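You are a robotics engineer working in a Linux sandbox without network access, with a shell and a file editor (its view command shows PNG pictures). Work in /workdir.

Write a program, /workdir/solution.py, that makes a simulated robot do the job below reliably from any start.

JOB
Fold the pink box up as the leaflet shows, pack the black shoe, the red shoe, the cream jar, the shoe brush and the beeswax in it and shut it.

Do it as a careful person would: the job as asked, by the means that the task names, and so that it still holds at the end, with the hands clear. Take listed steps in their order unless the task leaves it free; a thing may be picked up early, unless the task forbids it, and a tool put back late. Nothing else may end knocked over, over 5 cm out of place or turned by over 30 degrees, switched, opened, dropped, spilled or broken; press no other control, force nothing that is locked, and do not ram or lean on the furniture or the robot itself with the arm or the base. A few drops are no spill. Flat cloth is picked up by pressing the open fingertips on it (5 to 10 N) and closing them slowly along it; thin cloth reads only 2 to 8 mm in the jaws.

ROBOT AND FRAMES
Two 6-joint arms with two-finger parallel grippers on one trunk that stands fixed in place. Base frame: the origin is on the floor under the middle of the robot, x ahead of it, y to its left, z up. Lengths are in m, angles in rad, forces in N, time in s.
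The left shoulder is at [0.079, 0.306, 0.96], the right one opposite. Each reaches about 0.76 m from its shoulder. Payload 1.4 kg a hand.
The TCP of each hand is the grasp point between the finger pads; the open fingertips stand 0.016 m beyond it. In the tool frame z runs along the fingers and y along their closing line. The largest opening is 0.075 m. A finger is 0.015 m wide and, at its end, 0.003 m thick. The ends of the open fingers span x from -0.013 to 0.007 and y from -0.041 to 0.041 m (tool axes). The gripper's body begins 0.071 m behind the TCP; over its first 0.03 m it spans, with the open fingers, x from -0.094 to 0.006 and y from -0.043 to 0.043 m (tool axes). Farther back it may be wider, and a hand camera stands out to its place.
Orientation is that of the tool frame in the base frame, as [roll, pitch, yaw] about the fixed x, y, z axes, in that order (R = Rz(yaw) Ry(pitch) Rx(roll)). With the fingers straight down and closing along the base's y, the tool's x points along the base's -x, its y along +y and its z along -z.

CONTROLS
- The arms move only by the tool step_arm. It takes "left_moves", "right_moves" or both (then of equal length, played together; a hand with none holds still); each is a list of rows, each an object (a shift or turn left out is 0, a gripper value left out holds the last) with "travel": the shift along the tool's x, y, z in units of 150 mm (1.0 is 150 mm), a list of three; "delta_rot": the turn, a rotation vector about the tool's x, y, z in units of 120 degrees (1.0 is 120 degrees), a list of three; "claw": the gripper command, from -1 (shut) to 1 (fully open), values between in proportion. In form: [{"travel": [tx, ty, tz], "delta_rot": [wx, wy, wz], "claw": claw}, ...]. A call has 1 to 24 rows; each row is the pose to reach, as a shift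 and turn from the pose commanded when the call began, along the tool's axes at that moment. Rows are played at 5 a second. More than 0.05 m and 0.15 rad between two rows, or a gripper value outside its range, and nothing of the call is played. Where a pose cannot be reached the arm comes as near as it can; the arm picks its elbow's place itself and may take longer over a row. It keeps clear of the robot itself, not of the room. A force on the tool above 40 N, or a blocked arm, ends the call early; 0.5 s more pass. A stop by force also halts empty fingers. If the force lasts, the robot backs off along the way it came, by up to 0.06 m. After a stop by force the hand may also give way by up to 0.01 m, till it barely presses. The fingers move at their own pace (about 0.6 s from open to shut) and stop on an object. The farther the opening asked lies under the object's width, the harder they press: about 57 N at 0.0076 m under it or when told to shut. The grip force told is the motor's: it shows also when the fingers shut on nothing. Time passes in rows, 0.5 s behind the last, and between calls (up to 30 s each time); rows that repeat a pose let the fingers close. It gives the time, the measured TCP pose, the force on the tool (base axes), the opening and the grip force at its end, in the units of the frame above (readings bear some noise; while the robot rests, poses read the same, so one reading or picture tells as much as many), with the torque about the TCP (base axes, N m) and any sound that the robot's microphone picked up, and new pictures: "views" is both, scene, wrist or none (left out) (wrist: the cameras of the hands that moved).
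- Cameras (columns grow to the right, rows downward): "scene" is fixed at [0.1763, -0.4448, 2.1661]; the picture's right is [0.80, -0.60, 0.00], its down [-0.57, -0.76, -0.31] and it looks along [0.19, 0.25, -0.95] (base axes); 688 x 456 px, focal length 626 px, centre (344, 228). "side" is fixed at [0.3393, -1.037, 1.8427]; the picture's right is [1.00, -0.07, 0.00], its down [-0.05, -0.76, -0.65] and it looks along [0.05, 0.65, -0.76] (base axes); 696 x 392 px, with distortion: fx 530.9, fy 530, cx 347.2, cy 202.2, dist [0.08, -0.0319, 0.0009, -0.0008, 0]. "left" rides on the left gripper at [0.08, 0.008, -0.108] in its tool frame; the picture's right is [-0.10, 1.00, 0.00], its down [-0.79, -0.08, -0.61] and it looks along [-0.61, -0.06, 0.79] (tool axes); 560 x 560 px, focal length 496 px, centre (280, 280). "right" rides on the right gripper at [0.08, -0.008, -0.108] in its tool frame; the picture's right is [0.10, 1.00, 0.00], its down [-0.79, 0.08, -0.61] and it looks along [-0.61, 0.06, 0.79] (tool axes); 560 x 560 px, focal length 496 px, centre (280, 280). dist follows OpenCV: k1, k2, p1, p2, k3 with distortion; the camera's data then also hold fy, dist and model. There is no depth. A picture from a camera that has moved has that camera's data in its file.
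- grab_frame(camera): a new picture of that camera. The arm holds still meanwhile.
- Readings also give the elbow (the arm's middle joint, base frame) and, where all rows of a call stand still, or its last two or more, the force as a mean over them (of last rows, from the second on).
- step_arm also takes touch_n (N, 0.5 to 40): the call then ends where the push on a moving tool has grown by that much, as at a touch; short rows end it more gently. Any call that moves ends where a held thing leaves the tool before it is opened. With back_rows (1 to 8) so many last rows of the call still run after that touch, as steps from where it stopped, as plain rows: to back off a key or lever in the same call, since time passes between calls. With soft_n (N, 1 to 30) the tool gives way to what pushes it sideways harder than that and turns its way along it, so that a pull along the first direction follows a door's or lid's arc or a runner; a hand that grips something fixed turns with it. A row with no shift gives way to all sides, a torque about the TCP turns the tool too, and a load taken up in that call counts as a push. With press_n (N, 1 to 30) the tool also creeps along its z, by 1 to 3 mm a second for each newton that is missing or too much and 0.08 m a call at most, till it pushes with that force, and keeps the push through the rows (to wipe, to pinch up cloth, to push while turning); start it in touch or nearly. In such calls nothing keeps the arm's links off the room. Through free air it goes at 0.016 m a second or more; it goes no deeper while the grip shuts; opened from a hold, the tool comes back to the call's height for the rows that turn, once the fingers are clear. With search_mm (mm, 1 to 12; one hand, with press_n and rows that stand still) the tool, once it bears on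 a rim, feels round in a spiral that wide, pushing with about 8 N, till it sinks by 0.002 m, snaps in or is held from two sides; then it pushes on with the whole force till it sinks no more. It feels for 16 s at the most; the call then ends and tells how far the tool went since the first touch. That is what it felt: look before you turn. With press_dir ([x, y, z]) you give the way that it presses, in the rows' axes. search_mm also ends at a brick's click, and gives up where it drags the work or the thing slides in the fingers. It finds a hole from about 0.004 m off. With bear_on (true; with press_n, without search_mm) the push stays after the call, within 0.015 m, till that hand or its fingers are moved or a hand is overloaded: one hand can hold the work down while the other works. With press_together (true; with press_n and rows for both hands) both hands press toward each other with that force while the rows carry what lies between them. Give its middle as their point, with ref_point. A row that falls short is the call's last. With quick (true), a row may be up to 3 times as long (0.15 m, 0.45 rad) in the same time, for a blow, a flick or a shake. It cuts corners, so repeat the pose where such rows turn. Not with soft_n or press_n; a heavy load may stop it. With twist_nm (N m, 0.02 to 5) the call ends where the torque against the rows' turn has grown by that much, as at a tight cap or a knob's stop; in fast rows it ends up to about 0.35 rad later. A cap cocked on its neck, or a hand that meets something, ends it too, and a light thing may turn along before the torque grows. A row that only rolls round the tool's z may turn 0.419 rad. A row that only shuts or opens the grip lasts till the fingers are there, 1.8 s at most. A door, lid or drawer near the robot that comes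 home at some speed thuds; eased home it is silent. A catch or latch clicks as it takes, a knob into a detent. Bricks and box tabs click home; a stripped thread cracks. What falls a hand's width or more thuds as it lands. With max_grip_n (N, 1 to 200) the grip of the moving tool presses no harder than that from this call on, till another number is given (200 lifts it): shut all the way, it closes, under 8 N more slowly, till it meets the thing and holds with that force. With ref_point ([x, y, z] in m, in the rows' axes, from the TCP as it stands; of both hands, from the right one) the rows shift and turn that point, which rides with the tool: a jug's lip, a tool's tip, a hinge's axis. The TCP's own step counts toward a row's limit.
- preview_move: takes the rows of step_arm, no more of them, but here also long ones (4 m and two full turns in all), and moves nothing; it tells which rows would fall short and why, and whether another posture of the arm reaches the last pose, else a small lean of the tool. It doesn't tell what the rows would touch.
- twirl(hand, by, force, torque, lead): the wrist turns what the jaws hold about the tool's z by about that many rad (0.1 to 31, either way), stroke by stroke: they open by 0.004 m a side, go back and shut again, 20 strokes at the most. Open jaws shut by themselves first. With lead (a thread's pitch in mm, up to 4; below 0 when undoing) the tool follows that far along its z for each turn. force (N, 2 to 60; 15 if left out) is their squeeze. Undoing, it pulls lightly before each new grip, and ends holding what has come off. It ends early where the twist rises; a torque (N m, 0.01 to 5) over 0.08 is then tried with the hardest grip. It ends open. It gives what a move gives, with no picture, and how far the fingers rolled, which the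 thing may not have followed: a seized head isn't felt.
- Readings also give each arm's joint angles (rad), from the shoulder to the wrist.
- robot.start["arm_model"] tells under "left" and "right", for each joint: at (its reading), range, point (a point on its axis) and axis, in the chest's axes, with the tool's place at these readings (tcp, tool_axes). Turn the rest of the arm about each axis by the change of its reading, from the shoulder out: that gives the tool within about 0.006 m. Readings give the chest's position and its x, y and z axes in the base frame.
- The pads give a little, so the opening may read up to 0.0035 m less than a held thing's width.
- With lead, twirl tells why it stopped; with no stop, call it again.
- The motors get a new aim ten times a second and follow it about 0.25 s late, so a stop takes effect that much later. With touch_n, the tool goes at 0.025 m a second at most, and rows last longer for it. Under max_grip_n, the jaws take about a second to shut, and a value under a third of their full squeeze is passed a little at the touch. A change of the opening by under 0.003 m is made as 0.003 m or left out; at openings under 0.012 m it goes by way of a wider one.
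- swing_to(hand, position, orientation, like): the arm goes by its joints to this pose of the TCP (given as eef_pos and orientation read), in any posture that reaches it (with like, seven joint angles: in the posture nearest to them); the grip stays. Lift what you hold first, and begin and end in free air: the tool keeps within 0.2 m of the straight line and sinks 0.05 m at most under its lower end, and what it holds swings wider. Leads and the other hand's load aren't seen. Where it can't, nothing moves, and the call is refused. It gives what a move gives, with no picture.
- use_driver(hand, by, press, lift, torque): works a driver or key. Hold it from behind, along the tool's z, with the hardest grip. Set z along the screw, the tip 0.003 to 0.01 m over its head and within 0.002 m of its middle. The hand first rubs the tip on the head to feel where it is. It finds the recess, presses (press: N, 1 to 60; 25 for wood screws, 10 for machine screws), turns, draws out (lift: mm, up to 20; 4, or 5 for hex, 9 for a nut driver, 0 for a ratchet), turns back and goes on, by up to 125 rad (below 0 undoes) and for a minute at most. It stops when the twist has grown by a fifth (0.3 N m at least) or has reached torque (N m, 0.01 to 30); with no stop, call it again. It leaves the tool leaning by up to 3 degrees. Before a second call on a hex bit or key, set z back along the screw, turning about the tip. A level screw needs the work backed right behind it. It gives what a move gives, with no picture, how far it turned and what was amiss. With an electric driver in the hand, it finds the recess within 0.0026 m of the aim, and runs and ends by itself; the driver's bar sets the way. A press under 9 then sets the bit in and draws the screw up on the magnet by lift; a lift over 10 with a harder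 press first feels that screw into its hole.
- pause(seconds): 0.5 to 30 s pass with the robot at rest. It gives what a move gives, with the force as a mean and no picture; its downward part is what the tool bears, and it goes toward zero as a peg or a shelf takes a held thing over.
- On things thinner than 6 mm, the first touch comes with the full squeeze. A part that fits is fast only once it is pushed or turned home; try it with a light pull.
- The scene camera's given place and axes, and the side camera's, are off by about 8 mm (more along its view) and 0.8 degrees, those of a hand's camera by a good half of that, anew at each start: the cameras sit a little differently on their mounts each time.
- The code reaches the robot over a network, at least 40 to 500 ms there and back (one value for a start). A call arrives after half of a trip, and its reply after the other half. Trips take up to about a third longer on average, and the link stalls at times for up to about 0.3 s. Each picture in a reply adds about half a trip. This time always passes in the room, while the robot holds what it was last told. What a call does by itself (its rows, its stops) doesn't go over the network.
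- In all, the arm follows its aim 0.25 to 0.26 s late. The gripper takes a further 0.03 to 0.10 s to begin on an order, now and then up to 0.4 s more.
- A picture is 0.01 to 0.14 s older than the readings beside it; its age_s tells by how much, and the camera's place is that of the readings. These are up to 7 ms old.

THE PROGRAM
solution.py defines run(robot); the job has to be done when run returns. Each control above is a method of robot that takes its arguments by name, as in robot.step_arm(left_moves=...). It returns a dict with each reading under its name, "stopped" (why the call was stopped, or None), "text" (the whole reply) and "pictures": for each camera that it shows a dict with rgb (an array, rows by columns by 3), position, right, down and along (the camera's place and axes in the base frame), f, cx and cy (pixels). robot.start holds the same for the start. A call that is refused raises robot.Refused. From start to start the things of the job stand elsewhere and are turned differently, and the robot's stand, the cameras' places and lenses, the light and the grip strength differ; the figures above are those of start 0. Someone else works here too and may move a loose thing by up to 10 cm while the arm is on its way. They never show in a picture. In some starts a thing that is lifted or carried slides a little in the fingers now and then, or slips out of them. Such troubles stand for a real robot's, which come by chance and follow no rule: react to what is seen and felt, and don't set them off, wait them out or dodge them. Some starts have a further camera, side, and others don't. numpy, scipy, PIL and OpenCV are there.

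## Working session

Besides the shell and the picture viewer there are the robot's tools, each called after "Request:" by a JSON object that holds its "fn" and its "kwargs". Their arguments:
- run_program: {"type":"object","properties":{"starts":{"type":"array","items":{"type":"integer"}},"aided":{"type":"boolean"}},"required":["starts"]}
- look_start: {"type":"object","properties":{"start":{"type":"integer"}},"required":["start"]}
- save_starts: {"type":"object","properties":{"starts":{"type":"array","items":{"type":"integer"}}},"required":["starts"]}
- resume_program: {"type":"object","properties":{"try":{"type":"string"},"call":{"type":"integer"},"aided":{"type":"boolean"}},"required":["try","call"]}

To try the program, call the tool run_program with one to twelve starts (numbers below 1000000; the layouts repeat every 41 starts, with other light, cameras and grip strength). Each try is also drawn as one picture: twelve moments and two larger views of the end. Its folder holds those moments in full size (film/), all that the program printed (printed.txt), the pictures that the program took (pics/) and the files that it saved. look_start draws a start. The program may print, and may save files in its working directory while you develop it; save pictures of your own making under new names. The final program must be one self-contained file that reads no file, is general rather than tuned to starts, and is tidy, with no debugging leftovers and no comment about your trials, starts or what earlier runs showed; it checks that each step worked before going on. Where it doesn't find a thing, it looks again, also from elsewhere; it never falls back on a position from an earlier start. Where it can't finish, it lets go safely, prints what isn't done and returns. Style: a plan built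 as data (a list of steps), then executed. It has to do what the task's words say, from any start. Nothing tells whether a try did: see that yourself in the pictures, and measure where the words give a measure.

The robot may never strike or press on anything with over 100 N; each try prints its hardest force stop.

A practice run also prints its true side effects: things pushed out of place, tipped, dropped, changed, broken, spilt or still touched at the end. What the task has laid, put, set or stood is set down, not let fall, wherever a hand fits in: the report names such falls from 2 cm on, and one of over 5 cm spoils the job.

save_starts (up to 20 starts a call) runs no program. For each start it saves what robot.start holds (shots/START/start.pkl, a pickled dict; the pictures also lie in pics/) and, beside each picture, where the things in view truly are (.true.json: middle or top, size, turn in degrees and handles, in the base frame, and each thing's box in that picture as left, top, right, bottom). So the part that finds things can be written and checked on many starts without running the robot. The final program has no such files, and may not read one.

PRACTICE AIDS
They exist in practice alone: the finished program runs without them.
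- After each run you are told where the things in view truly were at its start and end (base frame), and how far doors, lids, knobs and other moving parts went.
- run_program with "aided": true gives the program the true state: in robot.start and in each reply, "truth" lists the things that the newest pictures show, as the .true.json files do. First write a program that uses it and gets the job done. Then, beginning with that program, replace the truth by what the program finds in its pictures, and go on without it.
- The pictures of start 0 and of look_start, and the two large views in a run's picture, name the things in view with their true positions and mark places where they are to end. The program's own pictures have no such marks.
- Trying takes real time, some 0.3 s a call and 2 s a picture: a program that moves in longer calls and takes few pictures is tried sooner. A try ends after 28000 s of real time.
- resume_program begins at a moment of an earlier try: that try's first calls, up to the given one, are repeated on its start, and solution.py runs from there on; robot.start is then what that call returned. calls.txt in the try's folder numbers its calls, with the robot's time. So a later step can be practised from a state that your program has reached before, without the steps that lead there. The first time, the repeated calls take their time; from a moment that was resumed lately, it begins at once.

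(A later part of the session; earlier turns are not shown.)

```bash
cd /workdir; sed -n '326,330p;336,338p' runs/106_start109/log.txt | cut -c1-120; grep -n "" runs/106_start109/calls.txt | sed -n '560,580p' | cut -c1-150; grep -n "look black\|Setback\|CHECK" runs/106_start85/log.txt | awk -F: '$1>360 && $1<430' | cut -c1-100
```

```text
  look beeswax 0.84 [-3.  -1.   1.5] 61
    see 523 scene 0.78
    see 523 scene 0.79
  survey [428.7 -18.3  15.7] SL93 SR86 FL86 FR95 BL92 BR95 FW90 WT80 IW100 BW28 LID9 WL93 WR94 FLAP69 | 423 -11 z741 yaw
CHECKPOINT 0523 call 523 t1014 cpu48
    see 530 scene 0.80
  survey [428.5 -18.   15.7] SL93 SR86 FL86 FR95 BL92 BR95 FW90 WT80 IW100 BW27 LID10 WL93 WR94 FLAP69 | 423 -11 z741 ya
CHECKPOINT 0530 call 530 t1024 cpu50
560:560 1075.2 s swing_to
561:561 1075.4 s grab_frame
562:562 1077.6 s swing_to
563:563 1078.9 s swing_to
564:564 1079.1 s grab_frame
565:565 1081.1 s swing_to
566:566 1082.7 s swing_to
567:567 1082.9 s grab_frame
568:568 1084.5 s swing_to
569:569 1084.8 s grab_frame
570:570 1086.7 s swing_to
571:571 1087.0 s grab_frame
572:572 1088.8 s swing_to
573:573 1089.0 s grab_frame
574:574 1091.3 s swing_to
575:575 1091.5 s grab_frame
576:576 1093.2 s swing_to
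577:577 1093.4 s grab_frame
578:578 1096.1 s swing_to
579:579 1098.1 s swing_to
580:580 1098.4 s grab_frame
365:CHECKPOINT 0631 call 631 t1045 cpu55
371:  look black shoe 0.53 [ 1.  7. -2.] 51
374:Setback: the black shoe is not between the jaws
377:CHECKPOINT 0648 call 648 t1068 cpu56
383:  look black shoe 0.27 [13. -3.  9.] 55
384:Setback: the black shoe is not where it was
387:CHECKPOINT 0655 call 655 t1076 cpu58
404:  look black shoe 0.28 [12. -1.  5.] 55
405:Setback: the black shoe is not where it was
408:CHECKPOINT 0675 call 675 t1104 cpu64
413:  look black shoe 0.29 [7. 0. 5.] 55
416:  look black shoe 0.17 [  23.    27.  -135.2] 15
418:  look black shoe 0.47 [-5.  2. -4.] 40
421:CHECKPOINT 0699 call 699 t1140 cpu67
425:  look black shoe 0.44 [ 1.  3. -2.] 77
426:  look black shoe 0.12 [ -8. -36. -69.] 64
427:Setback: the black shoe is not where it was
```

```bash
cd /workdir; cat > lk.py <<'E'
from vdev import *
def thing_overlay(v,W,name,poses,k=1):
    im=overlay(v,W,k); tc=inverse(W.camera(v))
    for pose,col in zip(poses,[(255,255,0),(0,200,255),(255,0,255)]):
        if pose is None: continue
        pts=v.pixels(apply(tc@pose,LOOKS[name][1])); cv2.polylines(im,[cv2.convexHull(np.round(pts*k).astype(np.int32))],True,col,1,cv2.LINE_AA)
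    return im
if __name__=='__main__':
    I=[]
    for a in sys.argv[2:]:
        r,s,c=map(int,a.split(':')); v,W,d=V(r,s,c); name=sys.argv[1]
        exp=d['things'].get(name); sc,seen=see_thing(v,W,name,[exp[:2,3]],26); print(a,d['camera'],'%.2f'%sc,place_of(exp),None if seen is None else place_of(seen))
        I.append(thing_overlay(v,W,name,[exp,seen])[::-1,::-1])
    mont(I,min(len(I),3),size=(460,460))
E
ls runs/106_start85 | grep "view_06[3-9]\|view_070" | tr '\n' ' '; python3 lk.py "black shoe" 106:109:525 106:109:550 106:85:633 106:85:650
```

```text
view_0631.pkl view_0633.pkl view_0648.pkl view_0650.pkl view_0655.pkl view_0657.pkl view_0668.pkl view_0670.pkl view_0675.pkl view_0677.pkl view_0692.pkl view_0696.pkl view_0699.pkl view_0701.pkl view_0704.pkl 106:109:525 left 0.65 [556. 249.  39.] [532. 248.  43.]
106:109:550 left 0.35 [556. 249.  38.] [532. 251.  32.]
106:85:633 left 0.53 [670. 242. -71.] [671. 249. -73.]
106:85:650 left 0.27 [682. 240. -41.] [695. 237. -32.]
```

View /workdir/v/a.png

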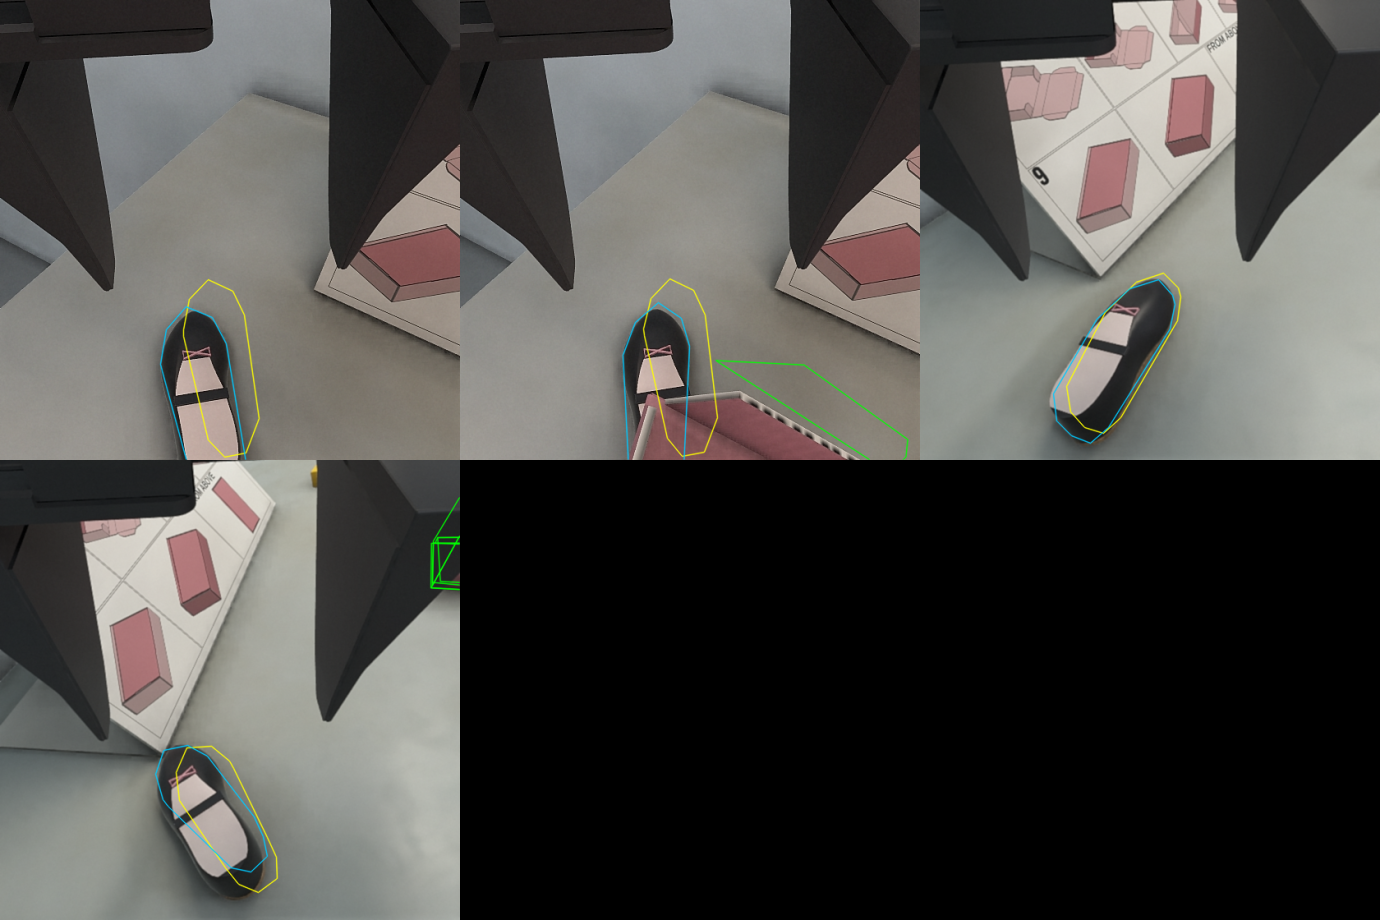

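```bash
cd /workdir; cat src/c_arm.py; python3 - <<'E'
from vdev import *
for r,s,c in ((106,109,525),(106,109,532),(106,109,550),(106,109,557),(106,85,633),(106,85,650),(106,85,657)):
    v,W,d=V(r,s,c); t=d['truth']['black shoe']; print(s,c,np.degrees(v.joints) if abs(v.joints).max()<7 else v.joints,{k:t[k] for k in t if k in('centre','yaw','tilt')})
print(THINGS)
E
```

```text
# ---------------------------------------------------------------- arms

class Pose:
    """Where the tool is to be: its true pose, the jaws' opening and the force it exerts at a point of the tool."""

    def __init__(self, tool, gap=None, force=(0, 0, 0), at=(0, 0, TIP)):
        self.tool, self.gap = tool, gap
        self.force, self.at = np.array(force, float), np.array(at, float)

    def toward(self, other, share):
        gap = None if other.gap is None else self.gap + (other.gap - self.gap) * share
        at = other.at if other.force.any() else self.at
        return Pose(blend(self.tool, other.tool, share), gap, self.force + (other.force - self.force) * share, at)

    def moved(self, frame):
        return Pose(frame @ self.tool, self.gap, self.force @ frame[:3, :3].T, self.at)

    def point(self, tool=None):
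        return apply(self.tool if tool is None else tool, self.at[..., None, :])[..., 0, :]

    def __getitem__(self, index):
        return Pose(self.tool[index], self.gap[index], self.force[index], self.at[index])


def stack(poses):
    """Many poses as one that holds arrays."""
    return Pose(*(np.array([getattr(pose, name) for pose in poses], float) for name in ("tool", "gap", "force", "at")))


class Arm:
    """One arm, steered in true poses: its calibration, give under load and friction are made up for."""

    def __init__(self, cell, hand):
        self.cell, self.hand, self.calibrated, self.load, self.sent = cell, hand, False, None, []
        self.goal = Pose(np.eye(4), self.gap())
        self.resume()

    def reading(self, name):
        return self.cell.readings[f"{self.hand}_{name}"]

    def read_pose(self):
        return pose_of(Rotation.from_euler("xyz", self.reading("orientation")).as_matrix(),
                       np.array(self.reading("eef_pos")) * 1000)

    def joints(self):
        return solve(self.hand, self.read_pose())

    def gap(self):
        return self.reading("finger_gap") * 1000

    def force(self):
        return np.array(self.reading("ft_force"))

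    def bent_joints(self):
        """The joint angles with the links' bend under their weight and under the force asked for."""
        q = self.joints()
        frames = links(self.hand, q)
        return q + sag(frames) - LOAD_FLEX * torques(frames, self.goal.point(frames[6]), self.goal.force)

    def tool(self):
        world = self.cell.world
        return world.stand(self.hand) @ forward(self.hand, self.bent_joints() + world.offsets(self.hand))

    def push(self):
        """The force that the tool exerts, from how far its joints give way."""
        q = self.joints()
        frames = links(self.hand, q)
        give = (torques(frames, self.goal.point(frames[6]), np.eye(3)) / STIFFNESS).T
        return np.linalg.lstsq(give, self.command - self.trail - self.trim - q, rcond=None)[0]

    def plan(self, pose):
        """The readings to expect at a pose, the command that gives them, and the margin to the arm's limits."""
        q = solve(self.hand, inverse(self.cell.world.stand(self.hand)) @ pose.tool)
        frames = links(self.hand, q)
        load = torques(frames, pose.point(frames[6]), pose.force)
        expected = q - self.cell.world.offsets(self.hand) - sag(frames) + LOAD_FLEX * load
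        command = expected + load / STIFFNESS
        return expected, command, np.minimum(slack(q), slack(command))

    def swing(self, pose):
        """Go by the joints to a pose in free air."""
        _, command, margin = self.plan(pose)
        expect(margin > 0, f"the {self.hand} arm cannot reach its place")
        target, sign = forward(self.hand, command), -SIDE[self.hand]
        like = [sign * command[0], command[1], 0.0, command[2] + np.pi / 2, command[3],
                np.pi / 2 - sign * command[4], sign * command[5]]
        self.cell.call("swing_to", hand=self.hand, position=(target[:3, 3] / 1000).tolist(),
                       orientation=Rotation.from_matrix(target[:3, :3]).as_euler("xyz").tolist(),
                       like=[float(angle) for angle in like])
        self.start_from(pose.tool, command)
        if pose.gap is not None and abs(pose.gap - self.goal.gap) > 0.5:
            self.move(pose)

    def row_count(self, before, after, step, turn):
        """How many rows the way between two poses takes."""
        _, commands, margins = self.plan(stack([before, after]))
        expect(margins[1] > min(margins[0], 0) - 1, f"the {self.hand} arm cannot reach its place")
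        way = inverse(forward(self.hand, commands[0])) @ forward(self.hand, commands[1])
        return int(max(length(way[:3, 3]) / step, length(turn_of(way)) / turn)) + 1

    def encode(self, rows):
        """The rows of one call of step_arm; each joint is led by as much as its friction holds it back."""
        origin, moves, self.sent = inverse(forward(self.hand, self.command)), [], []
        for pose, aim in zip(rows, self.plan(stack(rows))[1]):
            self.trail = np.clip(self.trail + 2 * (aim - self.aim), -FRICTION, FRICTION)
            self.goal, self.aim = pose, aim
            self.command = np.clip(aim + self.trail + self.trim, LOW + 0.003, HIGH - 0.003)
            self.sent.append((self.goal, self.aim, self.trail, self.command))
            way = origin @ forward(self.hand, self.command)
            moves.append({"travel": (way[:3, 3] / 150).tolist(), "delta_rot": (turn_of(way) / 120).tolist(),
                          "claw": float(np.clip(2 * pose.gap / OPEN - 1, -1, 1))})
        return moves

    def fell_short(self, row, by):
        """Go on from the row with which a call ended, at a little less than was asked."""
        self.goal, self.aim, self.trail, self.command = self.sent[row - 1]
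        self.astray += by

    def move(self, *poses, **options):
        self.cell.move({self: poses}, **options)

    def settle(self, within=0.8):
        """Trim the command in free air till the fingertips stand where they should."""
        for _ in range(4):
            miss = inverse(self.goal.tool) @ self.tool()
            if np.linalg.norm(apply(miss, (0, 0, TIP)) - (0, 0, TIP)) < within and np.linalg.norm(turn_of(miss)) < 0.5:
                return
            error = self.plan(self.goal)[0] - self.joints()
            self.trail = np.clip(self.trail + 4 * error, -FRICTION, FRICTION)
            self.trim = np.clip(self.trim + 0.7 * error, -0.012, 0.012)
            self.move(self.goal)

    def squeeze(self):
        """Shut the jaws anew till they lie flat on the card: they stop short on a flap that gives way. Tells if they hold it."""
        for _ in range(3):
            if self.gap() > 2.6:
                self.move(*[Pose(self.goal.tool, 13.0, self.goal.force, self.goal.at)] * 2, *[self.goal] * 4)
                print("  squeezed", self.gap())  #D
        return 1 < self.gap() < 6

    def start_from(self, tool, command):
        self.goal, self.command, self.aim = Pose(tool, self.goal.gap), command, command
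        self.trail, self.trim, self.astray = np.zeros(6), np.zeros(6), 0.0

    def resume(self):
        """Take the arm's measured place as its command, after a call that was stopped."""
        self.goal = Pose(self.goal.tool, self.goal.gap)
        self.start_from(self.tool(), self.joints())


class Cell:
    """The robot, its latest readings and what is known of its surroundings."""

    def __init__(self, robot):
        self.robot, self.readings = robot, robot.start
        self.world = World()
        self.near_edge, self.left_edge = 0.0, 1000.0
        self.fixtures, self.things, self.packed, self.put_aside = NOTHING, {}, {}, set()
        self.clicks, self.station, self.setbacks = 0, self.world.box(), []
        self.arms = {hand: Arm(self, hand) for hand in HANDS}

    def inside_table(self, points):
        return np.minimum(points[..., 0] - self.near_edge, self.left_edge - points[..., 1])

    def contents(self):
        """Points on the packed things, in the box's frame."""
        return np.concatenate([NOTHING] + [apply(pose, thing_points(name)) for name, pose in self.packed.items()])

    def loose_points(self, without=None):
        return np.concatenate([NOTHING] + [apply(pose, thing_points(name)) for name, pose in self.things.items() if name != without])

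    def obstacles(self, without=None):
        """Points on all that stands on the table."""
        box = apply(self.world.box(), np.r_[surface(self.world.angles()), self.contents()])
        return np.r_[self.fixtures, box, self.loose_points(without)]

    def call(self, name, **arguments):
        reply = getattr(self.robot, name)(**arguments)
        if "left_eef_pos" in reply:
            self.readings = reply
        self.clicks += sum(line.count("click") for line in reply["text"].splitlines() if line.startswith("heard"))
        return reply

    def move(self, ways, step=25.0, turn=6.0, holding=False, **options):
        """Move one arm, or both in step, through poses. A slip from the jaws is a fault only while holding."""
        rows = {arm: [arm.goal] for arm in ways}
        for poses in zip(*ways.values()):
            ends = {arm: Pose(pose.tool, rows[arm][-1].gap if pose.gap is None else pose.gap, pose.force, pose.at)
                    for arm, pose in zip(ways, poses)}
            count = max(arm.row_count(rows[arm][-1], end, step, turn) for arm, end in ends.items())
            for arm, end in ends.items():
                rows[arm] += [rows[arm][-1].toward(end, (i + 1) / count) for i in range(count)]
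        first, count = 1, len(next(iter(rows.values())))
        while first < count:
            kept = {arm: [arm.goal] * count for arm in self.arms.values()}
            reply = self.call("step_arm", **{f"{arm.hand}_moves": arm.encode(way[first:first + 24]) for arm, way in rows.items()}, **options)
            if reply["stopped"]:
                for arm in kept:
                    arm.resume()
                row = re.search(r"stopped in row (\d+)", reply["text"])
                expect(row and "left the tool" in reply["stopped"] and not holding, f"a move was stopped ({reply['stopped']})")
                return self.move({arm: way[first + int(row[1]) - 1:] for arm, way in {**kept, **rows}.items()}, step, turn, **options)
            short = re.search(r"out of reach\D*(\d+).*short by ([\d.]+) m and ([\d.]+) rad", reply["text"])
            for arm in rows if short else ():
                arm.fell_short(int(short[1]), 1000 * float(short[2]) + 200 * float(short[3]))
            expect(not short or max(arm.astray for arm in rows) < 14, "an arm cannot follow its way")
            first += int(short[1]) if short else 24

    def look(self, camera):
        """A picture, taken when the arm that carries the camera has come to rest."""
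        arm = self.arms.get(camera)
        for _ in range(4):
            before = arm and arm.read_pose()
            picture = self.call("grab_frame", camera=camera)["pictures"][camera]
            if not arm or length(apply(inverse(before) @ arm.read_pose(), np.diag([150, 150, 1])) - np.diag([150, 150, 1])).max() < 0.5:
                break
            self.call("pause", seconds=0.5)
        return View(camera, picture, self.arms.get(camera))


109 525 [ -4.8  56.7 -47.   80.2   1.6 -36.5] {'centre': [0.547, 0.253, 0.755], 'yaw': -51.0, 'tilt': 0}
109 532 [ -4.9  56.6 -47.   80.1   1.6 -36.6] {'centre': [0.547, 0.253, 0.755], 'yaw': -51.0, 'tilt': 0}
109 550 [ -4.8  56.6 -46.8  80.4   1.6 -36.5] {'centre': [0.547, 0.253, 0.755], 'yaw': -51.0, 'tilt': 0}
109 557 [ -4.   45.9 -28.4  70.8   1.5 -55.9] {'centre': [0.547, 0.253, 0.755], 'yaw': -51.0, 'tilt': 0}
85 633 [ -8.8  55.9 -41.8  54.2   0.8  39.2] {'centre': [0.668, 0.235, 0.755], 'yaw': -164.0, 'tilt': 0}
85 650 [ -9.4  58.9 -47.6  56.4   0.9  58.6] {'centre': [0.68, 0.232, 0.755], 'yaw': -133.0, 'tilt': 0}
85 657 [-35.9  47.1 -20.6  60.8  -0.  -18.8] {'centre': [0.68, 0.232, 0.755], 'yaw': -133.0, 'tilt': 0}
{'black shoe': (112, 45, 30), 'red shoe': (112, 45, 30), 'cream jar': (44, 44, 30), 'shoe brush': (85, 26, 26), 'beeswax': (50, 30, 22)}
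```

```bash
cd /workdir; sed -n 1,75p src/d_see.py; sed -n '520,532p' runs/106_start109/calls.txt; for r in runs/106_*; do grep -A1 grab_frame $r/calls.txt | grep -c pause; done; python3 - <<'E'
from vdev import *
for r,s,c in ((106,109,520),(106,109,525),(106,109,532),(106,109,550),(106,109,557),(106,109,562),(106,109,568)):
    v,W,d=V(r,s,c); print(c,d['camera'],v.mount[:3,3], np.degrees(W.offsets('left')), W.stand('left')[:3,3])
E
```

```text
# ---------------------------------------------------------------- seeing

# One finger's outline as its hand camera sees it (tool axes, y counted from the pad).
FINGER = np.array([(-34.28, 0, -24), (-6.22, 0, 15.04), (6.55, 0, 15.04), (6.55, 2.73, 15.04),
                   (6.55, 7.46, -11.94), (6.55, 15.39, -31)])
FINGER_SAMPLES = ((0.05, 0.93, 14), (0.2, 0.8, 4), (0.35, 0.65, 3), (0.12, 0.85, 8), (0.12, 0.9, 10))


class View:
    """One picture, with what the robot read when it was taken."""

    def __init__(self, camera, picture, arm=None):
        self.camera, self.focal = camera, picture["f"]
        self.centre = np.array([picture["cx"], picture["cy"]], float)
        axes = Rotation.from_matrix(np.c_[picture["right"], picture["down"], picture["along"]]).as_matrix()
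        self.mount = pose_of(axes, np.array(picture["position"]) * 1000)
        if arm:
            self.mount = inverse(arm.read_pose()) @ self.mount
            self.joints, self.gap = arm.bent_joints(), arm.gap()
        self.rgb = cv2.GaussianBlur(picture["rgb"].astype(np.float32), (0, 0), 0.8)
        red, green, blue = np.moveaxis(self.rgb, 2, 0)
        self.bright = self.rgb.max(2)
        self.redness, self.blueness = (red - green) / (red + green + 10), (blue - green) / (blue + green + 10)
        lit = np.percentile(self.bright[:len(red) * 2 // 3], 70)
        self.clear = cv2.erode((self.bright > 0.45 * lit).astype(np.uint8), np.ones((5, 5))) > 0
        card = self.clear & (self.redness > 0.1) & (self.redness < 0.24) & (self.blueness > -0.05)
        self.card_redness = np.median(self.redness[card]) if card.sum() > 300 else 0.16
        self.pink = np.clip((self.redness - self.card_redness) / 0.16 + 1, -0.2, 1.2)
        self.clear &= (self.redness < self.card_redness + 0.14) & ((self.pink < 0.4) | (self.blueness > -0.08))

    def pixels(self, points):
        """Where points, given in the camera's frame, fall in the picture."""
        return points[..., :2] / np.maximum(points[..., 2:], 5) * self.focal + self.centre

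    def hull(self, points):
        return cv2.convexHull(np.round(np.clip(self.pixels(points), -9000, 9000)).astype(np.int32))

    def card_votes(self):
        return cv2.GaussianBlur(np.where(self.clear, np.clip(2 * self.pink - 1, -1, 1), 0).astype(np.float32), (0, 0), 1.5)

    def tints(self):
        """Each pixel's redness, yellowness and brightness against the table's."""
        plain = self.clear & (abs(self.redness) < 0.06) & (abs(self.blueness + 0.03) < 0.06)
        plain &= self.bright >= np.percentile(self.bright[plain], 40) if plain.any() else True
        rgb = self.rgb / (np.median(self.rgb[plain], 0) if plain.sum() > 500 else np.median(self.bright))
        red, green, blue = np.moveaxis(rgb, 2, 0)
        return np.dstack([(red - green) / (red + green + 0.05), (green - blue) / (green + blue + 0.05), rgb.max(2)])

    def unhidden(self):
        """For each pixel, 0 where the camera's own hand hides the table, and else 1."""
        hidden = np.zeros(self.bright.shape, np.uint8)
        if self.camera in HANDS:
            finger = np.r_[FINGER, [(-94, 0, -40), (-94, 24, -40), (6.6, 24, -40), (6.6, 24, -70)]] + (0, self.gap / 2, 0)
            for part in (finger, finger * (1, -1, 1), grid((-120, 8), (-70, 70), (-56, -70))):
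                cv2.fillConvexPoly(hidden, self.hull(apply(inverse(self.mount), part)), 1)
        return 1 - ((cv2.dilate(hidden, np.ones((61, 61))) > 0) & (self.tints[..., 2] < 0.55)).astype(np.float32)

    @functools.lru_cache(8)
    def votes(self, colour):
        """For each pixel that shows the table, 1 where it has a colour and -1 where it has not."""
        low, high = np.array(colour, np.float32).T
        return np.clip(np.minimum(self.tints - low, high - self.tints) / np.float32([0.02, 0.03, 0.1]), -1, 1).min(2) * self.unhidden


def sample(image, pixels, outside=0.0, order=1):
    return map_coordinates(image, [pixels[..., 1], pixels[..., 0]], order=order, cval=outside, output=np.float32)


def find_edges(image, usable, pixels, normals, reach, least):
    """Along each normal, the offset of the image's steepest fall, and whether there is one."""
    offsets = np.arange(-reach - 2, reach + 2.1, 0.5)
    spots = pixels[:, None] + normals[:, None] * offsets[:, None]
520 1012.5 s swing_to
521 1013.6 s step_arm
522 1013.9 s grab_frame
523 1017.2 s swing_to
524 1017.4 s grab_frame
525 1019.2 s step_arm
526 1020.5 s step_arm
527 1021.9 s step_arm
528 1023.6 s swing_to
529 1023.8 s grab_frame
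530 1027.0 s swing_to
531 1027.3 s grab_frame
532 1029.1 s step_arm
0
0
0
0
0
0
0
0
520 right [  80.3   -7.3 -107.6] [-0.   0.7  0.4 -4.5 -1.7 -1.9] [15.7  3.4  0.5]
525 left [  76.8    7.6 -110.8] [-0.   0.7  0.4 -4.5 -1.7 -1.9] [15.6  3.5  0.5]
532 left [  77.3    9.2 -108.6] [-0.   0.7  0.4 -4.5 -1.7 -1.9] [15.5  3.5  0.5]
550 left [  76.1    7.6 -112. ] [-0.1  0.7  0.4 -4.5 -1.7 -1.9] [15.5  3.6  0.6]
557 left [  78.5    7.8 -109.1] [-0.1  0.7  0.4 -4.5 -1.7 -1.9] [15.4  3.7  0.6]
562 scene [  16.7   88.3 2099.9] [-0.1  0.7  0.4 -4.5 -1.7 -1.9] [15.4  3.7  0.6]
568 right [  80.4   -7.5 -107.6] [-0.1  0.7  0.4 -4.5 -1.7 -1.9] [15.3  3.7  0.6]
```

```bash
cd /workdir; python3 - <<'E'
from vdev import *
ref={}
import glob
for s in (109,85,83):
  out=[]
  for f in sorted(glob.glob(f'runs/106_start{s}/view_*.pkl')):
    d=pickle.load(open(f,'rb'))
    if d['camera']=='scene': continue
    ref.setdefault((s,d['camera']),[]).append((d['call'],d['mount']))
  for h in HANDS:
    M=np.array([m for c,m in ref[s,h]]); med=np.median(M,0)
    dev=[(c,length(m[:3,3]-med[:3,3]),length(turn_of(inverse(med)@m))) for c,m in ref[s,h]]
    print(s,h,len(dev),' '.join('%d:%.0f/%.1f'%x for x in dev if x[1]>1.5 or x[2]>0.5))
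E
sed -n 75,295p src/d_see.py | grep -n "def camera" -A12
```

```text
109 left 50 13:3/0.6 15:6/1.4 525:4/1.3 532:3/0.8 550:5/1.5 731:5/1.4 738:5/1.7 767:3/0.1
109 right 58 218:2/0.3 236:2/0.3 661:2/0.3 696:4/0.6 745:2/0.3
85 left 58 633:2/0.3 650:3/0.3 670:4/0.3 677:5/0.7
85 right 47 816:2/0.3
83 left 35 5:2/0.2 17:3/0.8 259:2/0.3 309:2/0.1 501:5/0.7
83 right 43 522:2/0.4 526:2/0.1 608:2/0.2 623:3/0.4
48:    def camera(self, view, state=None):
49-        state = self.state if state is None else state
50-        pose = view.mount @ nudge(state[self.MOUNT[view.camera]]) @ nudge(state[self.JITTER])
51-        if view.camera in HANDS:
52-            joints = view.joints + np.radians(state[self.OFFSETS[view.camera]])
53-            pose = self.stand(view.camera, state) @ forward(view.camera, joints) @ pose
54-        return pose
55-
56-    def doubt_box(self, shift_by, turn_by):
57-        self.covariance[self.BOX, self.BOX] += np.square([shift_by, shift_by, turn_by])
58-
59-    def set_angle(self, name, angle, spread):
60-        self._reset(self.ANGLE[name], angle, spread)
```

```bash
cd /workdir; python3 - <<'E'
from ed import *
between('c_arm.py', '        arm = self.arms.get(camera)\n', '        return View(camera, picture', '''        arm, corners = self.arms.get(camera), np.diag([150, 150, 1])
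        for _ in range(6 if arm else 0):
            before = apply(arm.read_pose(), corners)
            self.call("pause", seconds=0.5)
            if length(apply(arm.read_pose(), corners) - before).max() < 1.5:
                break
''')
sub('c_arm.py', "        return View(camera, picture, self.arms.get(camera))", "        return View(camera, self.call(\"grab_frame\", camera=camera)[\"pictures\"][camera], arm)")
sub('h_pack.py', "expect(-10 < arm.gap() - pick.width < 9,", "expect(0.68 * pick.width < arm.gap() < pick.width + 9,")
E
tail -14 src/c_arm.py; grep -v "^    see" runs/106_start91/log.txt | sed -n '1,200p' | grep -n "" | sed -n '4,75p' | cut -c1-175
```

```text
            expect(not short or max(arm.astray for arm in rows) < 14, "an arm cannot follow its way")
            first += int(short[1]) if short else 24

    def look(self, camera):
        """A picture, taken when the arm that carries the camera has come to rest."""
        arm, corners = self.arms.get(camera), np.diag([150, 150, 1])
        for _ in range(6 if arm else 0):
            before = apply(arm.read_pose(), corners)
            self.call("pause", seconds=0.5)
            if length(apply(arm.read_pose(), corners) - before).max() < 1.5:
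                break
        return View(camera, self.call("grab_frame", camera=camera)["pictures"][camera], arm)


4:  survey [ 342.5 -153.3  -15.7]  | 335 -152 z741 yaw-16 t0  missing ['red shoe', 'cream jar'] bla[ 6 -4] sho[ 7 -4] bee[ 8 -4]
5:  survey [ 336.1 -152.1  -16. ]  | 335 -152 z741 yaw-16 t0  missing ['red shoe', 'cream jar'] bla[ 1 -2] sho[-1 -3] bee[ 0 -4] cre[ 1 -3] red[0 0]
6:== STAGE 1 fold up the sides
7:CHECKPOINT 0077 call 77 t88 cpu17
8:== station [ 360.  -105.     7.5] 0.32
9:== leg [ 336.1 -152.1  -16. ] [ 360.  -105.     7.5] 6 of 6 [(array([-105.,   88.]), 0), (array([ 100., -140.]), 0)]
10:== aside black shoe 4 left [218. 210. 101.] [339. 319.   0.]
11:  look black shoe 0.71 [2. 2. 0.] 76
12:  look black shoe 0.68 [ 0. -1.  0.] 82
13:  84 astride miss [-2.6 -1.1  0.2] P [0.3 0.3 0.3] g75.0/0 
14:  85 gripped miss [-3.1 -0.6 -1.2] P [ 0.5 -0.2  1.1] g35.2/16 
15:  look black shoe 0.67 [ -7.    5.  169.3] 80
16:  91 down miss [-0.5  0.7  0.5] P [-0.1 -0.  -0.1] g35.0/17 
17:  look black shoe 0.73 [  0.   0. 180.] 85
18:  survey [ 336.  -152.1  -16. ]  | 335 -152 z741 yaw-16 t0  missing ['black shoe', 'red shoe', 'cream jar'] sho[-1 -3] bee[ 0 -4] cre[ 1 -3] red[0 0] bla[ 5 -3]
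19:== leg [ 336.  -152.1  -16. ] [ 360.  -105.     7.5] 6 of 6 [(array([-105.,   88.]), 0), (array([ 100., -140.]), 0)]
20:  check ('left', 'right') True [0.5 0.1]
21:  survey [ 353.1 -109.2    4.4]  | 352 -109 z742 yaw5 t0  missing ['black shoe', 'red shoe', 'cream jar'] sho[-1 -3] bee[ 0 -4] cre[ 1 -3] red[0 0] bla[ 5 -3]
22:== DO right side score 13 at [ 353.1 -109.2    4.4] SideStroke r{sense-1, along0, pitch20} Hold l{}
23:  check ['left', 'right'] True [1.6 0. ]
24:  120 hold miss [ 0.5  1.5 -2.4] P [  1.9   0.8 -22.1] g74.5/0 
25:  check ['right', 'left'] True [2.4 0.2]
26:  126 anch tip [40.2 -1.8] P [-11.4  -0.5  -2.1] g75.0/2 
27:  127 10 tip [41.4  4.3] P [-11.2  -0.7   1.5] g75.0/2 SR6
28:  128 14 tip [40.6  9.4] P [-11.1  -0.4   1.3] g75.0/2 SR13
29:  129 18 tip [39.8 12.7] P [-11.   -0.2   1.6] g75.0/2 SR18
30:  !! 130 right hand out of reach, approached as far as the arm can: row 2 (row 2: the arm would meet the other arm; short by 0.003 m and 0.017 rad)
31:  130 22 tip [39.4 13.2] P [-11.3  -0.7   1.8] g75.0/2 SR19
32:  !! 131 right hand out of reach, approached as far as the arm can: row 2 (row 2: the arm would meet the other arm; short by 0.003 m and 0.017 rad)
33:  131 26 tip [39.4 13.3] P [-11.5  -1.3   2. ] g75.0/2 SR19
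34:  !! 132 right hand out of reach, approached as far as the arm can: row 2 (row 2: the arm would meet the other arm; short by 0.004 m and 0.017 rad)
35:Setback: an arm cannot follow its way
36:  !! 136 left hand out of reach, approached as far as the arm can: row 3 (row 3: the arm would meet the other arm; short by 0.011 m and 0.0 rad)
37:  !! 137 left hand out of reach, approached as far as the arm can: row 1 (row 1: the arm would meet the other arm; short by 0.014 m and 0.0 rad)
38:  survey [ 310.4 -113.2    7.2] SR2 | 310 -113 z742 yaw8 t0  missing ['black shoe', 'red shoe', 'cream jar'] sho[-1 -3] bee[ 0 -4] cre[ 1 -3] red[0 0] bla[ 5 -3]
39:CHECKPOINT 0147 call 147 t198 cpu26
40:== station [ 350.  -105.     7.5] 0.33
41:== leg [ 310.4 -113.2    7.2] [ 350.  -105.     7.5] 4 of 4 [(array([133., 175.]), 0), (array([ 100., -140.]), 0)]
42:  check ('left', 'right') True [1.9 0.3]
43:  survey [ 350.4 -105.7    7.8] SR6 | 350 -106 z742 yaw8 t0  missing ['black shoe', 'red shoe', 'cream jar'] sho[-1 -3] bee[ 0 -4] cre[ 1 -3] red[0 0] bla[ 5 -3]
44:== DO right side score 14 at [ 350.4 -105.7    7.8] SideStroke r{sense-1, along0, pitch20} Hold l{}
45:  check ['left', 'right'] True [0.2 0.2]
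46:  166 hold miss [ 0.3  2.  -2.2] P [  1.9   0.9 -22.2] g74.7/0 SR6
47:  check ['right', 'left'] True [1.  0.3]
48:  175 anch tip [42.  -1.7] P [-11.2  -0.4  -2.1] g75.0/1 SR6
49:  176 10 tip [40.7  6.6] P [-11.1  -0.1   0.8] g75.0/0 SR17
50:  177 14 tip [39.9  9.2] P [-11.   -0.1   1.3] g75.0/1 SR21
51:  178 18 tip [37.7 14.4] P [-10.5   0.5   0.9] g75.0/0 SR29
52:  179 22 tip [36.3 17.3] P [-10.6   0.5   0.1] g75.0/0 SR34
53:  188 anch tip [41.4 -1.1] P [-8.2 -0.2 -2.1] g75.0/0 SR14
54:  190 up tip [ 4.5 31.1] P [-4.8 -0.3 -0.1] g75.0/0 SR89
55:  survey [ 350.1 -105.7    7.7] SR45 | 350 -106 z741 yaw8 t0  missing ['black shoe', 'red shoe', 'cream jar'] sho[-1 -3] bee[ 0 -4] cre[ 1 -3] red[0 0] bla[ 5 -3]
56:CHECKPOINT 0196 call 196 t283 cpu32
57:== station [350.  -75.   37.5] 0.08
58:== leg [ 350.1 -105.7    7.7] [350.  -75.   37.5] 7 of 7 [(array([133., 175.]), 0), (array([-100., -140.]), 0)]
59:== aside red shoe 9 left [358. 228.  13.] [514. 319.   0.]
60:  look red shoe 0.34 [ 1.  2. -2.] 78
61:  look red shoe 0.71 [ 1. -2.  4.] 55
62:  204 astride miss [ 0.6 -1.7  1.4] P [ 0.2  0.2 -1.2] g74.7/0 
63:  205 gripped miss [ 0.5 -2.  -0.1] P [-0.2  0.3  0.4] g40.0/17 
64:  look red shoe 0.35 [-2.  0. 13.] 44
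65:  210 down miss [0.  1.  1.5] P [ 0.1 -0.  -0.6] g40.0/17 
66:  look red shoe 0.75 [ 1. -1. -4.] 61
67:  survey [ 350.2 -105.9    7.8] SR45 | 350 -106 z741 yaw8 t0  missing ['black shoe', 'cream jar'] sho[-1 -3] bee[ 0 -4] cre[ 1 -3] bla[ 5 -3] red[ 3 -2]
68:== leg [ 350.2 -105.9    7.8] [350.  -75.   37.5] 7 of 7 [(array([133., 175.]), 0), (array([-100., -140.]), 0)]
69:  check ('left', 'right') True [2.1 0.2]
70:  survey [353.5 -75.2  36.2] SR46 | 354 -75 z742 yaw36 t0  missing ['black shoe', 'red shoe', 'cream jar'] sho[-1 -3] bee[-1 -4] cre[ 1 -3] bla[ 5 -3] red[ 3 -2]
71:== DO left side score 8 at [353.5 -75.2  36.2] SideStroke r{sense1, along0, pitch20} Hold l{}
72:  check ['left', 'right'] True [0.1 0.5]
73:  236 hold miss [-3.7 -2.  -2.2] P [ -1.8  -0.1 -22.1] g74.2/0 SR44
74:  check ['right', 'left'] True [1.8 0.4]
75:  245 anch tip [41.2 -1. ] P [-11.1  -0.2  -1.9] g75.0/0 SR44
```

```bash
cd /workdir; cat src/f_plan.py; sed -n 1,175p src/g_fold.py
```

```text
# ---------------------------------------------------------------- arranging the two arms

FINGER_END = 6.3            # half the width of a fingertip
ENOUGH = 22.0               # more room than this is worth nothing
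FRONT = family("front wall") + ["left front ear", "right front ear"]


class Way:
    """A way to use one hand on the box. It is laid out in the box's frame, and then given to an arm."""

    cost = 0.0

    def given(self, arm, box):
        way = copy.copy(self)
        way.arm, way.frame = arm, box @ self.frame
        return way

    def follow(self, before, after):
        """Go along with the box when it turns out to be a little elsewhere."""
        self.frame = after @ inverse(before) @ self.frame

    def miss(self):
        """How far the fingertip is from where it was sent, in the base frame."""
        return self.arm.goal.point(self.arm.tool()) - self.arm.goal.point()


class Finger(Way):
    """One finger, steered in the cross-section of a crease: x outward and z up from the hinge line."""

    def __init__(self, frame, sense, pitch, along=0.0):
        self.frame, self.sense, self.along, self.pitch = frame, sense, along, pitch
        self.cost = abs(pitch) / 8

    def at(self, x, z, lean, gap, force=(0, 0), inner=False):
        """The outer finger's tip, or the inner one's, at a point; lean tips the hand outward."""
        spot = np.array([-FINGER_END * np.sign(self.pitch), self.sense * (gap if inner else -gap) / 2, TIP])
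        turn = ry(lean) @ rz(90 * self.sense) @ DOWN @ ry(self.pitch)
        return Pose(self.frame @ shift(x, self.along, z) @ turn @ shift(*-spot), gap,
                    self.frame[:3, :3] @ (force[0], 0, force[1]), spot)

    def place(self):
        return self.arm.goal.point(inverse(self.frame) @ self.arm.tool())[::2]

    def push(self):
        return (self.arm.push() @ self.frame[:3, :3])[::2]


class Hold(Way):
    """Both open fingertips pressing the blank to the table."""

    def __init__(self, spot, roll, lean, force, gap=OPEN):
        self.frame, self.turn = shift(*spot, CARD), rz(roll) @ DOWN @ ry(lean)
        self.spot = np.array([-FINGER_END * np.sign(lean), 0, TIP])
        self.force, self.gap, self.cost = force, gap, abs(lean) / 15

    def at(self, height, share=0.0):
        return Pose(self.frame @ shift(z=height) @ self.turn @ shift(*-self.spot), self.gap,
                    self.frame[:3, :3] @ self.force * share, self.spot)

    def outline(self):
        return [self.at(65), self.at(32), self.at(0), self.at(0, 1)]


def holds(spots, rolls, force):
    return [Hold(spot, roll + flip, lean, force)
            for spot in spots for roll in rolls for flip in (0, 180) for lean in (-30, -15, 0, 15, 30)]


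class Pinch(Way):
    """The jaws hold an upright wall from above."""

    def __init__(self, wall, thickness, roll, lean):
        self.frame, self.wall, self.gap, self.cost = np.eye(4), wall, thickness + 18, abs(lean) / 10
        self.turn = rz(roll) @ DOWN @ ry(lean) @ shift(z=-TIP)

    def at(self, height, share=0.0):
        return Pose(self.frame @ self.wall @ self.turn @ shift(z=-height), self.gap * (1 - share))

    def outline(self):
        return [self.at(55), self.at(28), self.at(0), self.at(0, 1)]


def pinches(walls, thickness):
    return [Pinch(wall, thickness, roll, lean) for wall in walls for roll in (0, 180) for lean in (-30, -15, 0, 15, 30)]


def front_pinches(*places, height=31):
    return pinches([shift(x, -67.4, height) for x in places], 9.6)


def nearby(points, poses, distance):
    places = poses.tool[..., :3, 3].reshape(-1, 3)
    return points[((points > places.min(0) - distance) & (points < places.max(0) + distance)).all(1)]


def sweep(arm, poses, obstacles, tall=NOTHING, spare=-3):
    """Pose by pose, the room that an arm has, and the balls that it fills: truly, as read and as commanded."""
    world, hand = arm.cell.world, arm.hand
    expected, command, room = arm.plan(poses)
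    frames = links(hand, np.stack([expected + world.offsets(hand), expected, command], -2))
    filled = balls(frames, poses.gap[..., None])
    filled[..., 0, :, :] = apply(world.stand(hand), filled[..., 0, :, :])
    tips = apply(poses.tool, np.multiply.outer(poses.gap, [(0, 0.5, 0), (0, -0.5, 0)]) + (0, 0, TIP))
    rooms = [room, 100 - length(frames[6][..., 2, :3, 3] - frames[6][..., 1, :3, 3]),
             (distance_to(ROUND_BEAM, filled[..., ::2, :, :]) - np.maximum(RADII, 8)).min((-1, -2)),
             np.where((tips[..., 2] < TABLE + 3.5) | (poses.force[..., 2:] < -6), arm.cell.inside_table(tips), ENOUGH).min(-1),
             hand_clearance(poses.tool, poses.gap, nearby(obstacles, poses, 220)) + spare]
    tall = np.r_[tall, obstacles[obstacles[:, 2] > TABLE + 70]]
    if len(tall):
        distances = cKDTree(tall).query(filled[..., 0, BEHIND_HAND, :], distance_upper_bound=110)[0]
        rooms.append((distances - RADII[BEHIND_HAND]).min(-1))
    return np.minimum(np.min(rooms, 0), ENOUGH), filled


def between(these, those):
    """The least room between the balls of two arms: truly, and as the robot reckons when it moves either."""
    these, those = these[..., (0, 2, 1, 2), :, :] - (350, 0, 900), those[..., (0, 1, 2, 2), :, :] - (350, 0, 900)
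    these, those = these.astype(np.float32), those.astype(np.float32)
    squares = (these ** 2).sum(-1)[..., None] + (those ** 2).sum(-1)[..., None, :] - 2 * these @ those.swapaxes(-1, -2)
    return (np.sqrt(abs(squares)) - np.maximum(RADII[:, None] + RADII, 10)).min((-1, -2, -3))


class Ways:
    """Those of some ways for which the box itself leaves room. It is given as points, at once or for each pose."""

    def __init__(self, ways, points):
        poses = stack([stack(way.outline()) for way in ways])
        stages = points if isinstance(points, list) else [points] * poses.gap.shape[1]
        room = np.min([hand_clearance(poses.tool[:, i], poses.gap[:, i], stage) + 3 for i, stage in enumerate(stages)], 0)
        room, self.body = np.minimum(room, hand_bottom(poses.tool, poses.gap).min(1)), np.r_[stages[0], stages[-2]]
        self.ways, self.poses = np.array(ways)[room > 0], poses[room > 0]
        self.room, self.tall = np.minimum(room[room > 0] * 2, ENOUGH), self.body[self.body[:, 2] > 70][::3]

    def open_to(self, arm, box, obstacles, spare=-3):
        """The ways that an arm can go when the box is at a place, as (way, room, balls) and the best first."""
        poses = self.poses.moved(box)
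        index = np.flatnonzero(slack(solve(arm.hand, poses.tool)).min(1) > -3)
        if not len(index) or distance_to(BEAM, apply(box, self.body[::2])).min(initial=ENOUGH) < 6:
            return []
        room, filled = sweep(arm, poses[index], obstacles, apply(box, self.tall), spare)
        found = zip(self.ways[index], np.minimum(room.min(1), self.room[index]), filled)
        return sorted([option for option in found if option[1] > 0], key=lambda option: option[0].cost - option[1])


def pair_up(arm, box, work, help, least):
    """An arm's best working way, with the best way for the other one to help if that is wanted: (score, ways)."""
    cell, best, helpers = arm.cell, (least, []), None
    other = cell.arms[OTHER[arm.hand]]
    for way, room, filled in work.open_to(arm, box, cell.fixtures):
        if room - way.cost <= best[0]:
            break
        if help is None:
            return room - way.cost, [way.given(arm, box)]
        helpers = help.open_to(other, box, cell.fixtures) if helpers is None else helpers
        hopes = np.array([min(room, its_room) - way.cost - helper.cost for helper, its_room, _ in helpers])
        for first in range(0, len(helpers), 12):
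            group = [i for i in np.argsort(-hopes, kind="stable")[first:first + 12] if hopes[i] > best[0]]
            if not group:
                break
            theirs = np.array([helpers[i][2] for i in group])
            spare = np.minimum(between(filled, theirs[:, -1:]).min(1), between(filled[:1], theirs[:, :-1]).min(1))
            scores = np.minimum(hopes[group], spare - way.cost - [helpers[i][0].cost for i in group])
            if scores.max() > best[0]:
                best = scores.max(), [way.given(arm, box), helpers[group[scores.argmax()]][0].given(other, box)]
    return best


def arrange(cell, phases, box, least):
    """The best score above the least, and the ways, for one hand to work through phases given as (work, help)."""
    best = least, []
    for arm in cell.arms.values():
        score, ways = ENOUGH, []
        for work, help in phases:
            its_score, its_ways = pair_up(arm, box, work, help, best[0])
            score, ways = min(score, its_score), ways + its_ways
            if not its_ways:
                break
        else:
            best = score, ways
    return best
# ---------------------------------------------------------------- folding

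def check_box(cell, hands, *ways):
    """Make sure from close by, else from above, that the box has not been moved, and let the ways follow it."""
    world, before = cell.world, cell.world.box()
    world.doubt_box(2, 0.7)
    seen = any(world.see_box(cell.look(hand)) > 0.6 for hand in hands) or world.see_box(cell.look("scene")) > 0.5
    print("  check", hands, seen, apart(world.box(), before))  #D
    expect(seen and (apart(world.box(), before) < (12, 4)).all(), "the box is not where it was")
    for way in ways:
        way.follow(before, world.box())


def take_hold(hold):
    hold.arm.move(hold.at(45), hold.at(28))
    hold.arm.settle(1.5)
    hold.arm.move(hold.at(8), hold.at(3), hold.at(0), *[hold.at(0, 1)] * 3, step=10)
    show("hold", hold)
    expect(length(hold.miss()) < 12 and hold.arm.gap() > 1, "the hand did not get hold of the box")


def let_go(hold):
    hold.arm.move(*[hold.at(0)] * 3, hold.at(15), hold.at(60), step=15)


def take_places(cell, way, hold=None):
    """Bring the working hand over its place, and let the other one hold the box."""
    park(cell, OTHER[way.arm.hand])
    travel(way.arm, Pose(way.outline()[0].tool, OPEN))
    if hold:
        travel(hold.arm, hold.at(60))
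        check_box(cell, [hold.arm.hand, way.arm.hand], way, hold)
        take_hold(hold)
    check_box(cell, [way.arm.hand] + ([hold.arm.hand] if hold else []), way)


@contextlib.contextmanager
def in_place(cell, way, hold=None):
    take_places(cell, way, hold)
    yield way.arm
    if hold:
        let_go(hold)
    park(cell, OTHER[way.arm.hand])


def swept(angles, name, *stages, without=()):
    """The box's points at all stages of a crease's turn."""
    fixed = set(PANELS) - set(family(name))
    return np.concatenate([surface(angles, without)] + [surface({**angles, name: stage}, fixed) for stage in stages])


class SideStroke(Finger):
    """The outer finger's pad lifts a side wall by its edge."""

    WIDTH, YIELD, FIRM, LEAN, GAP = 41.1, 5.7, 11.0, 4.0, 74.0

    def beside(self, height, force=(0, 0), off=5.0):
        return self.at(self.WIDTH + off, height - CARD / 2, self.LEAN, self.GAP, force)

    def along_arc(self, angle, rest, overlap, most):
        """The pose with the wall at an angle, its edge so far up the pad, and the force that this takes."""
        need = self.YIELD * np.clip((angle - rest) / (18 + 0.4 * rest), 0, 1)
        inward = min(most, max(need, 2.0) / max(sin(angle), 0.01))
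        lift = (need - inward * sin(angle)) / max(cos(angle), 0.3)
        x, z = self.WIDTH * cos(angle) + CARD / 2 * sin(angle), self.WIDTH * sin(angle) - CARD / 2 * cos(angle)
        return self.at(x, z - overlap, self.LEAN, self.GAP, (-inward, lift))

    def outline(self):
        return [self.beside(60), self.along_arc(0, 0, 0, self.FIRM), self.along_arc(24, 0, 0, self.FIRM),
                self.along_arc(45, 5, 3, 8), self.along_arc(70, 5, 3, 8)]


def lift_side_ways(angles, name):
    frame, outward = crease_frame(angles, name), np.sign(CREASE[name][0, 3])
    strokes = [SideStroke(frame, sense, pitch) for sense in (1, -1) for pitch in (-30, -20, -10, 0, 10, 20)]
    holding = holds([(-outward * x, 0) for x in (20, 45, 70)], (-35, -15, 0, 15, 35), (2 * outward, 0, -23))
    return [(Ways(strokes, surface(angles, family(name))), Ways(holding, swept(angles, name, 70)))]


def touch_table(finger, above, down):
    """Set the fingertip on the table, and take the height read there for the table's."""
    finger.arm.move(above)
    finger.arm.settle()
    finger.arm.move(Pose(down.tool, down.gap, at=down.at), down, step=5)
    if -1.5 < finger.miss()[2] < 5:
        finger.frame = shift(z=finger.miss()[2]) @ finger.frame


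def meet_edge(stroke, force):
    """Push the finger against the flap's edge, and take the place where it stops for the edge's. Tells if it does stop."""
    touch_table(stroke, stroke.beside(10), stroke.beside(0, (0, -2)))
    stroke.arm.move(stroke.beside(0, (-3, -3), 0), stroke.beside(0, (-force, -2), 0), step=6)
    if length(stroke.miss()[:2]) > 16:
        return False
    stroke.frame = shift(*np.clip(stroke.miss()[:2], -10, 10)) @ stroke.frame
    stroke.arm.move(stroke.beside(0, (-force, -2), 0), step=6)
    show("anch", stroke)
    return True


def lift_side(cell, name, stroke, hold):
    """A first, short stroke leaves the edge a little off the table, so that the second gets under it."""
    with in_place(cell, stroke, hold) as arm:
        frame = stroke.frame
        cell.world.set_angle(name, 0, 15)
        for angle in range(10, 39, 4) if meet_edge(stroke, stroke.FIRM) else ():
            arm.move(stroke.along_arc(angle, 0, 0, stroke.FIRM), step=3)
            show(angle, stroke)
            if stroke.push()[0] > -6:
                arm.move(stroke.at(10, 30, stroke.LEAN, stroke.GAP))
            if stroke.place()[1] > stroke.WIDTH * sin(23) - CARD / 2:
                break
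        stroke.frame = frame
        arm.move(stroke.beside(12), step=12)
        if not meet_edge(stroke, 8):
            arm.move(stroke.beside(0))
        arm.move(*[stroke.along_arc(angle, 5, 3, 8) for angle in range(10, 71, 5)], step=3)
        show("up", stroke)
        lifted = stroke.push()[0] < -2.5
        stroke.frame = frame
        arm.move(stroke.at(stroke.place()[0], 35, stroke.LEAN, stroke.GAP), stroke.beside(35), stroke.beside(60), step=10)
        expect(lifted, f"the {name} slipped off the finger")
        cell.world.set_angle(name, 43, 5)


class Clamp(Finger):
    """The jaws take a raised flap from its free edge and turn it round its crease; the table holds the rest flat."""

    RADIUS, PEAK = 18.0, 152.0

    def around(self, angle, inner=0.0, outer=0.0, back=0.0, press=0.0):
        """The tool in line with the flap at an angle, the pads so far to its inner and outer side."""
        radius = self.RADIUS + back
        return self.at(radius * cos(angle) + outer * sin(angle), radius * sin(angle) - outer * cos(angle),
                       90 - angle, inner + outer, (0, -press))

    def outline(self):
        return [self.around(75, 8, 32, 60), self.around(75, 8, 32), self.around(110), self.around(self.PEAK, press=3)]


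def bend_side_ways(angles, name):
    frame = crease_frame(angles, name)
    clamps = [Clamp(frame, sense, pitch) for sense in (1, -1) for pitch in (-40, -30, -20, -10, 0, 10, 20)]
    return [(Ways(clamps, surface(angles, family(name))), None)]


def bend_side(cell, name, clamp):
    with in_place(cell, clamp) as arm:
        arm.move(clamp.around(75, 8, 32, 60), clamp.around(75, 8, 32, 30))
        arm.settle(1.5)
        arm.move(clamp.around(75, 8, 32))
        show("astride", clamp)
        cell.world.set_angle(name, 0, 30)
        arm.move(*[clamp.around(75, 8, outer) for outer in (24, 16, 8)], *[clamp.around(75, half, half) for half in (4, 0, 0, 0)])
        show("clamped", clamp)
        expect(arm.squeeze(), f"the {name} is not between the jaws")
        arm.move(*[clamp.around(angle, press=3) for angle in np.linspace(80, clamp.PEAK, 12)], turn=7)
        expect(arm.squeeze(), f"the {name} slipped from the jaws")
        cell.call("pause", seconds=7)
        show("over", clamp)
        arm.move(*[clamp.around(angle) for angle in range(135, 84, -10)])
        arm.move(*[clamp.around(85, 12, 12)] * 3, clamp.around(85, 12, 12, 60))
        show("rel", clamp)
        for crease in family(name):
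            cell.world.set_angle(crease, 85 if crease == name else -13, 4)


def mix(before, after, share):
    return {name: angle + (after[name] - angle) * share for name, angle in before.items()}


class Grip(Way):
    """The jaws take a flap and lead it from where it stands over a peak, and back to where it will rest.

    With no pitch the tool points at the crease, else partly along it. To spare the wrist it may start rolled ahead
```

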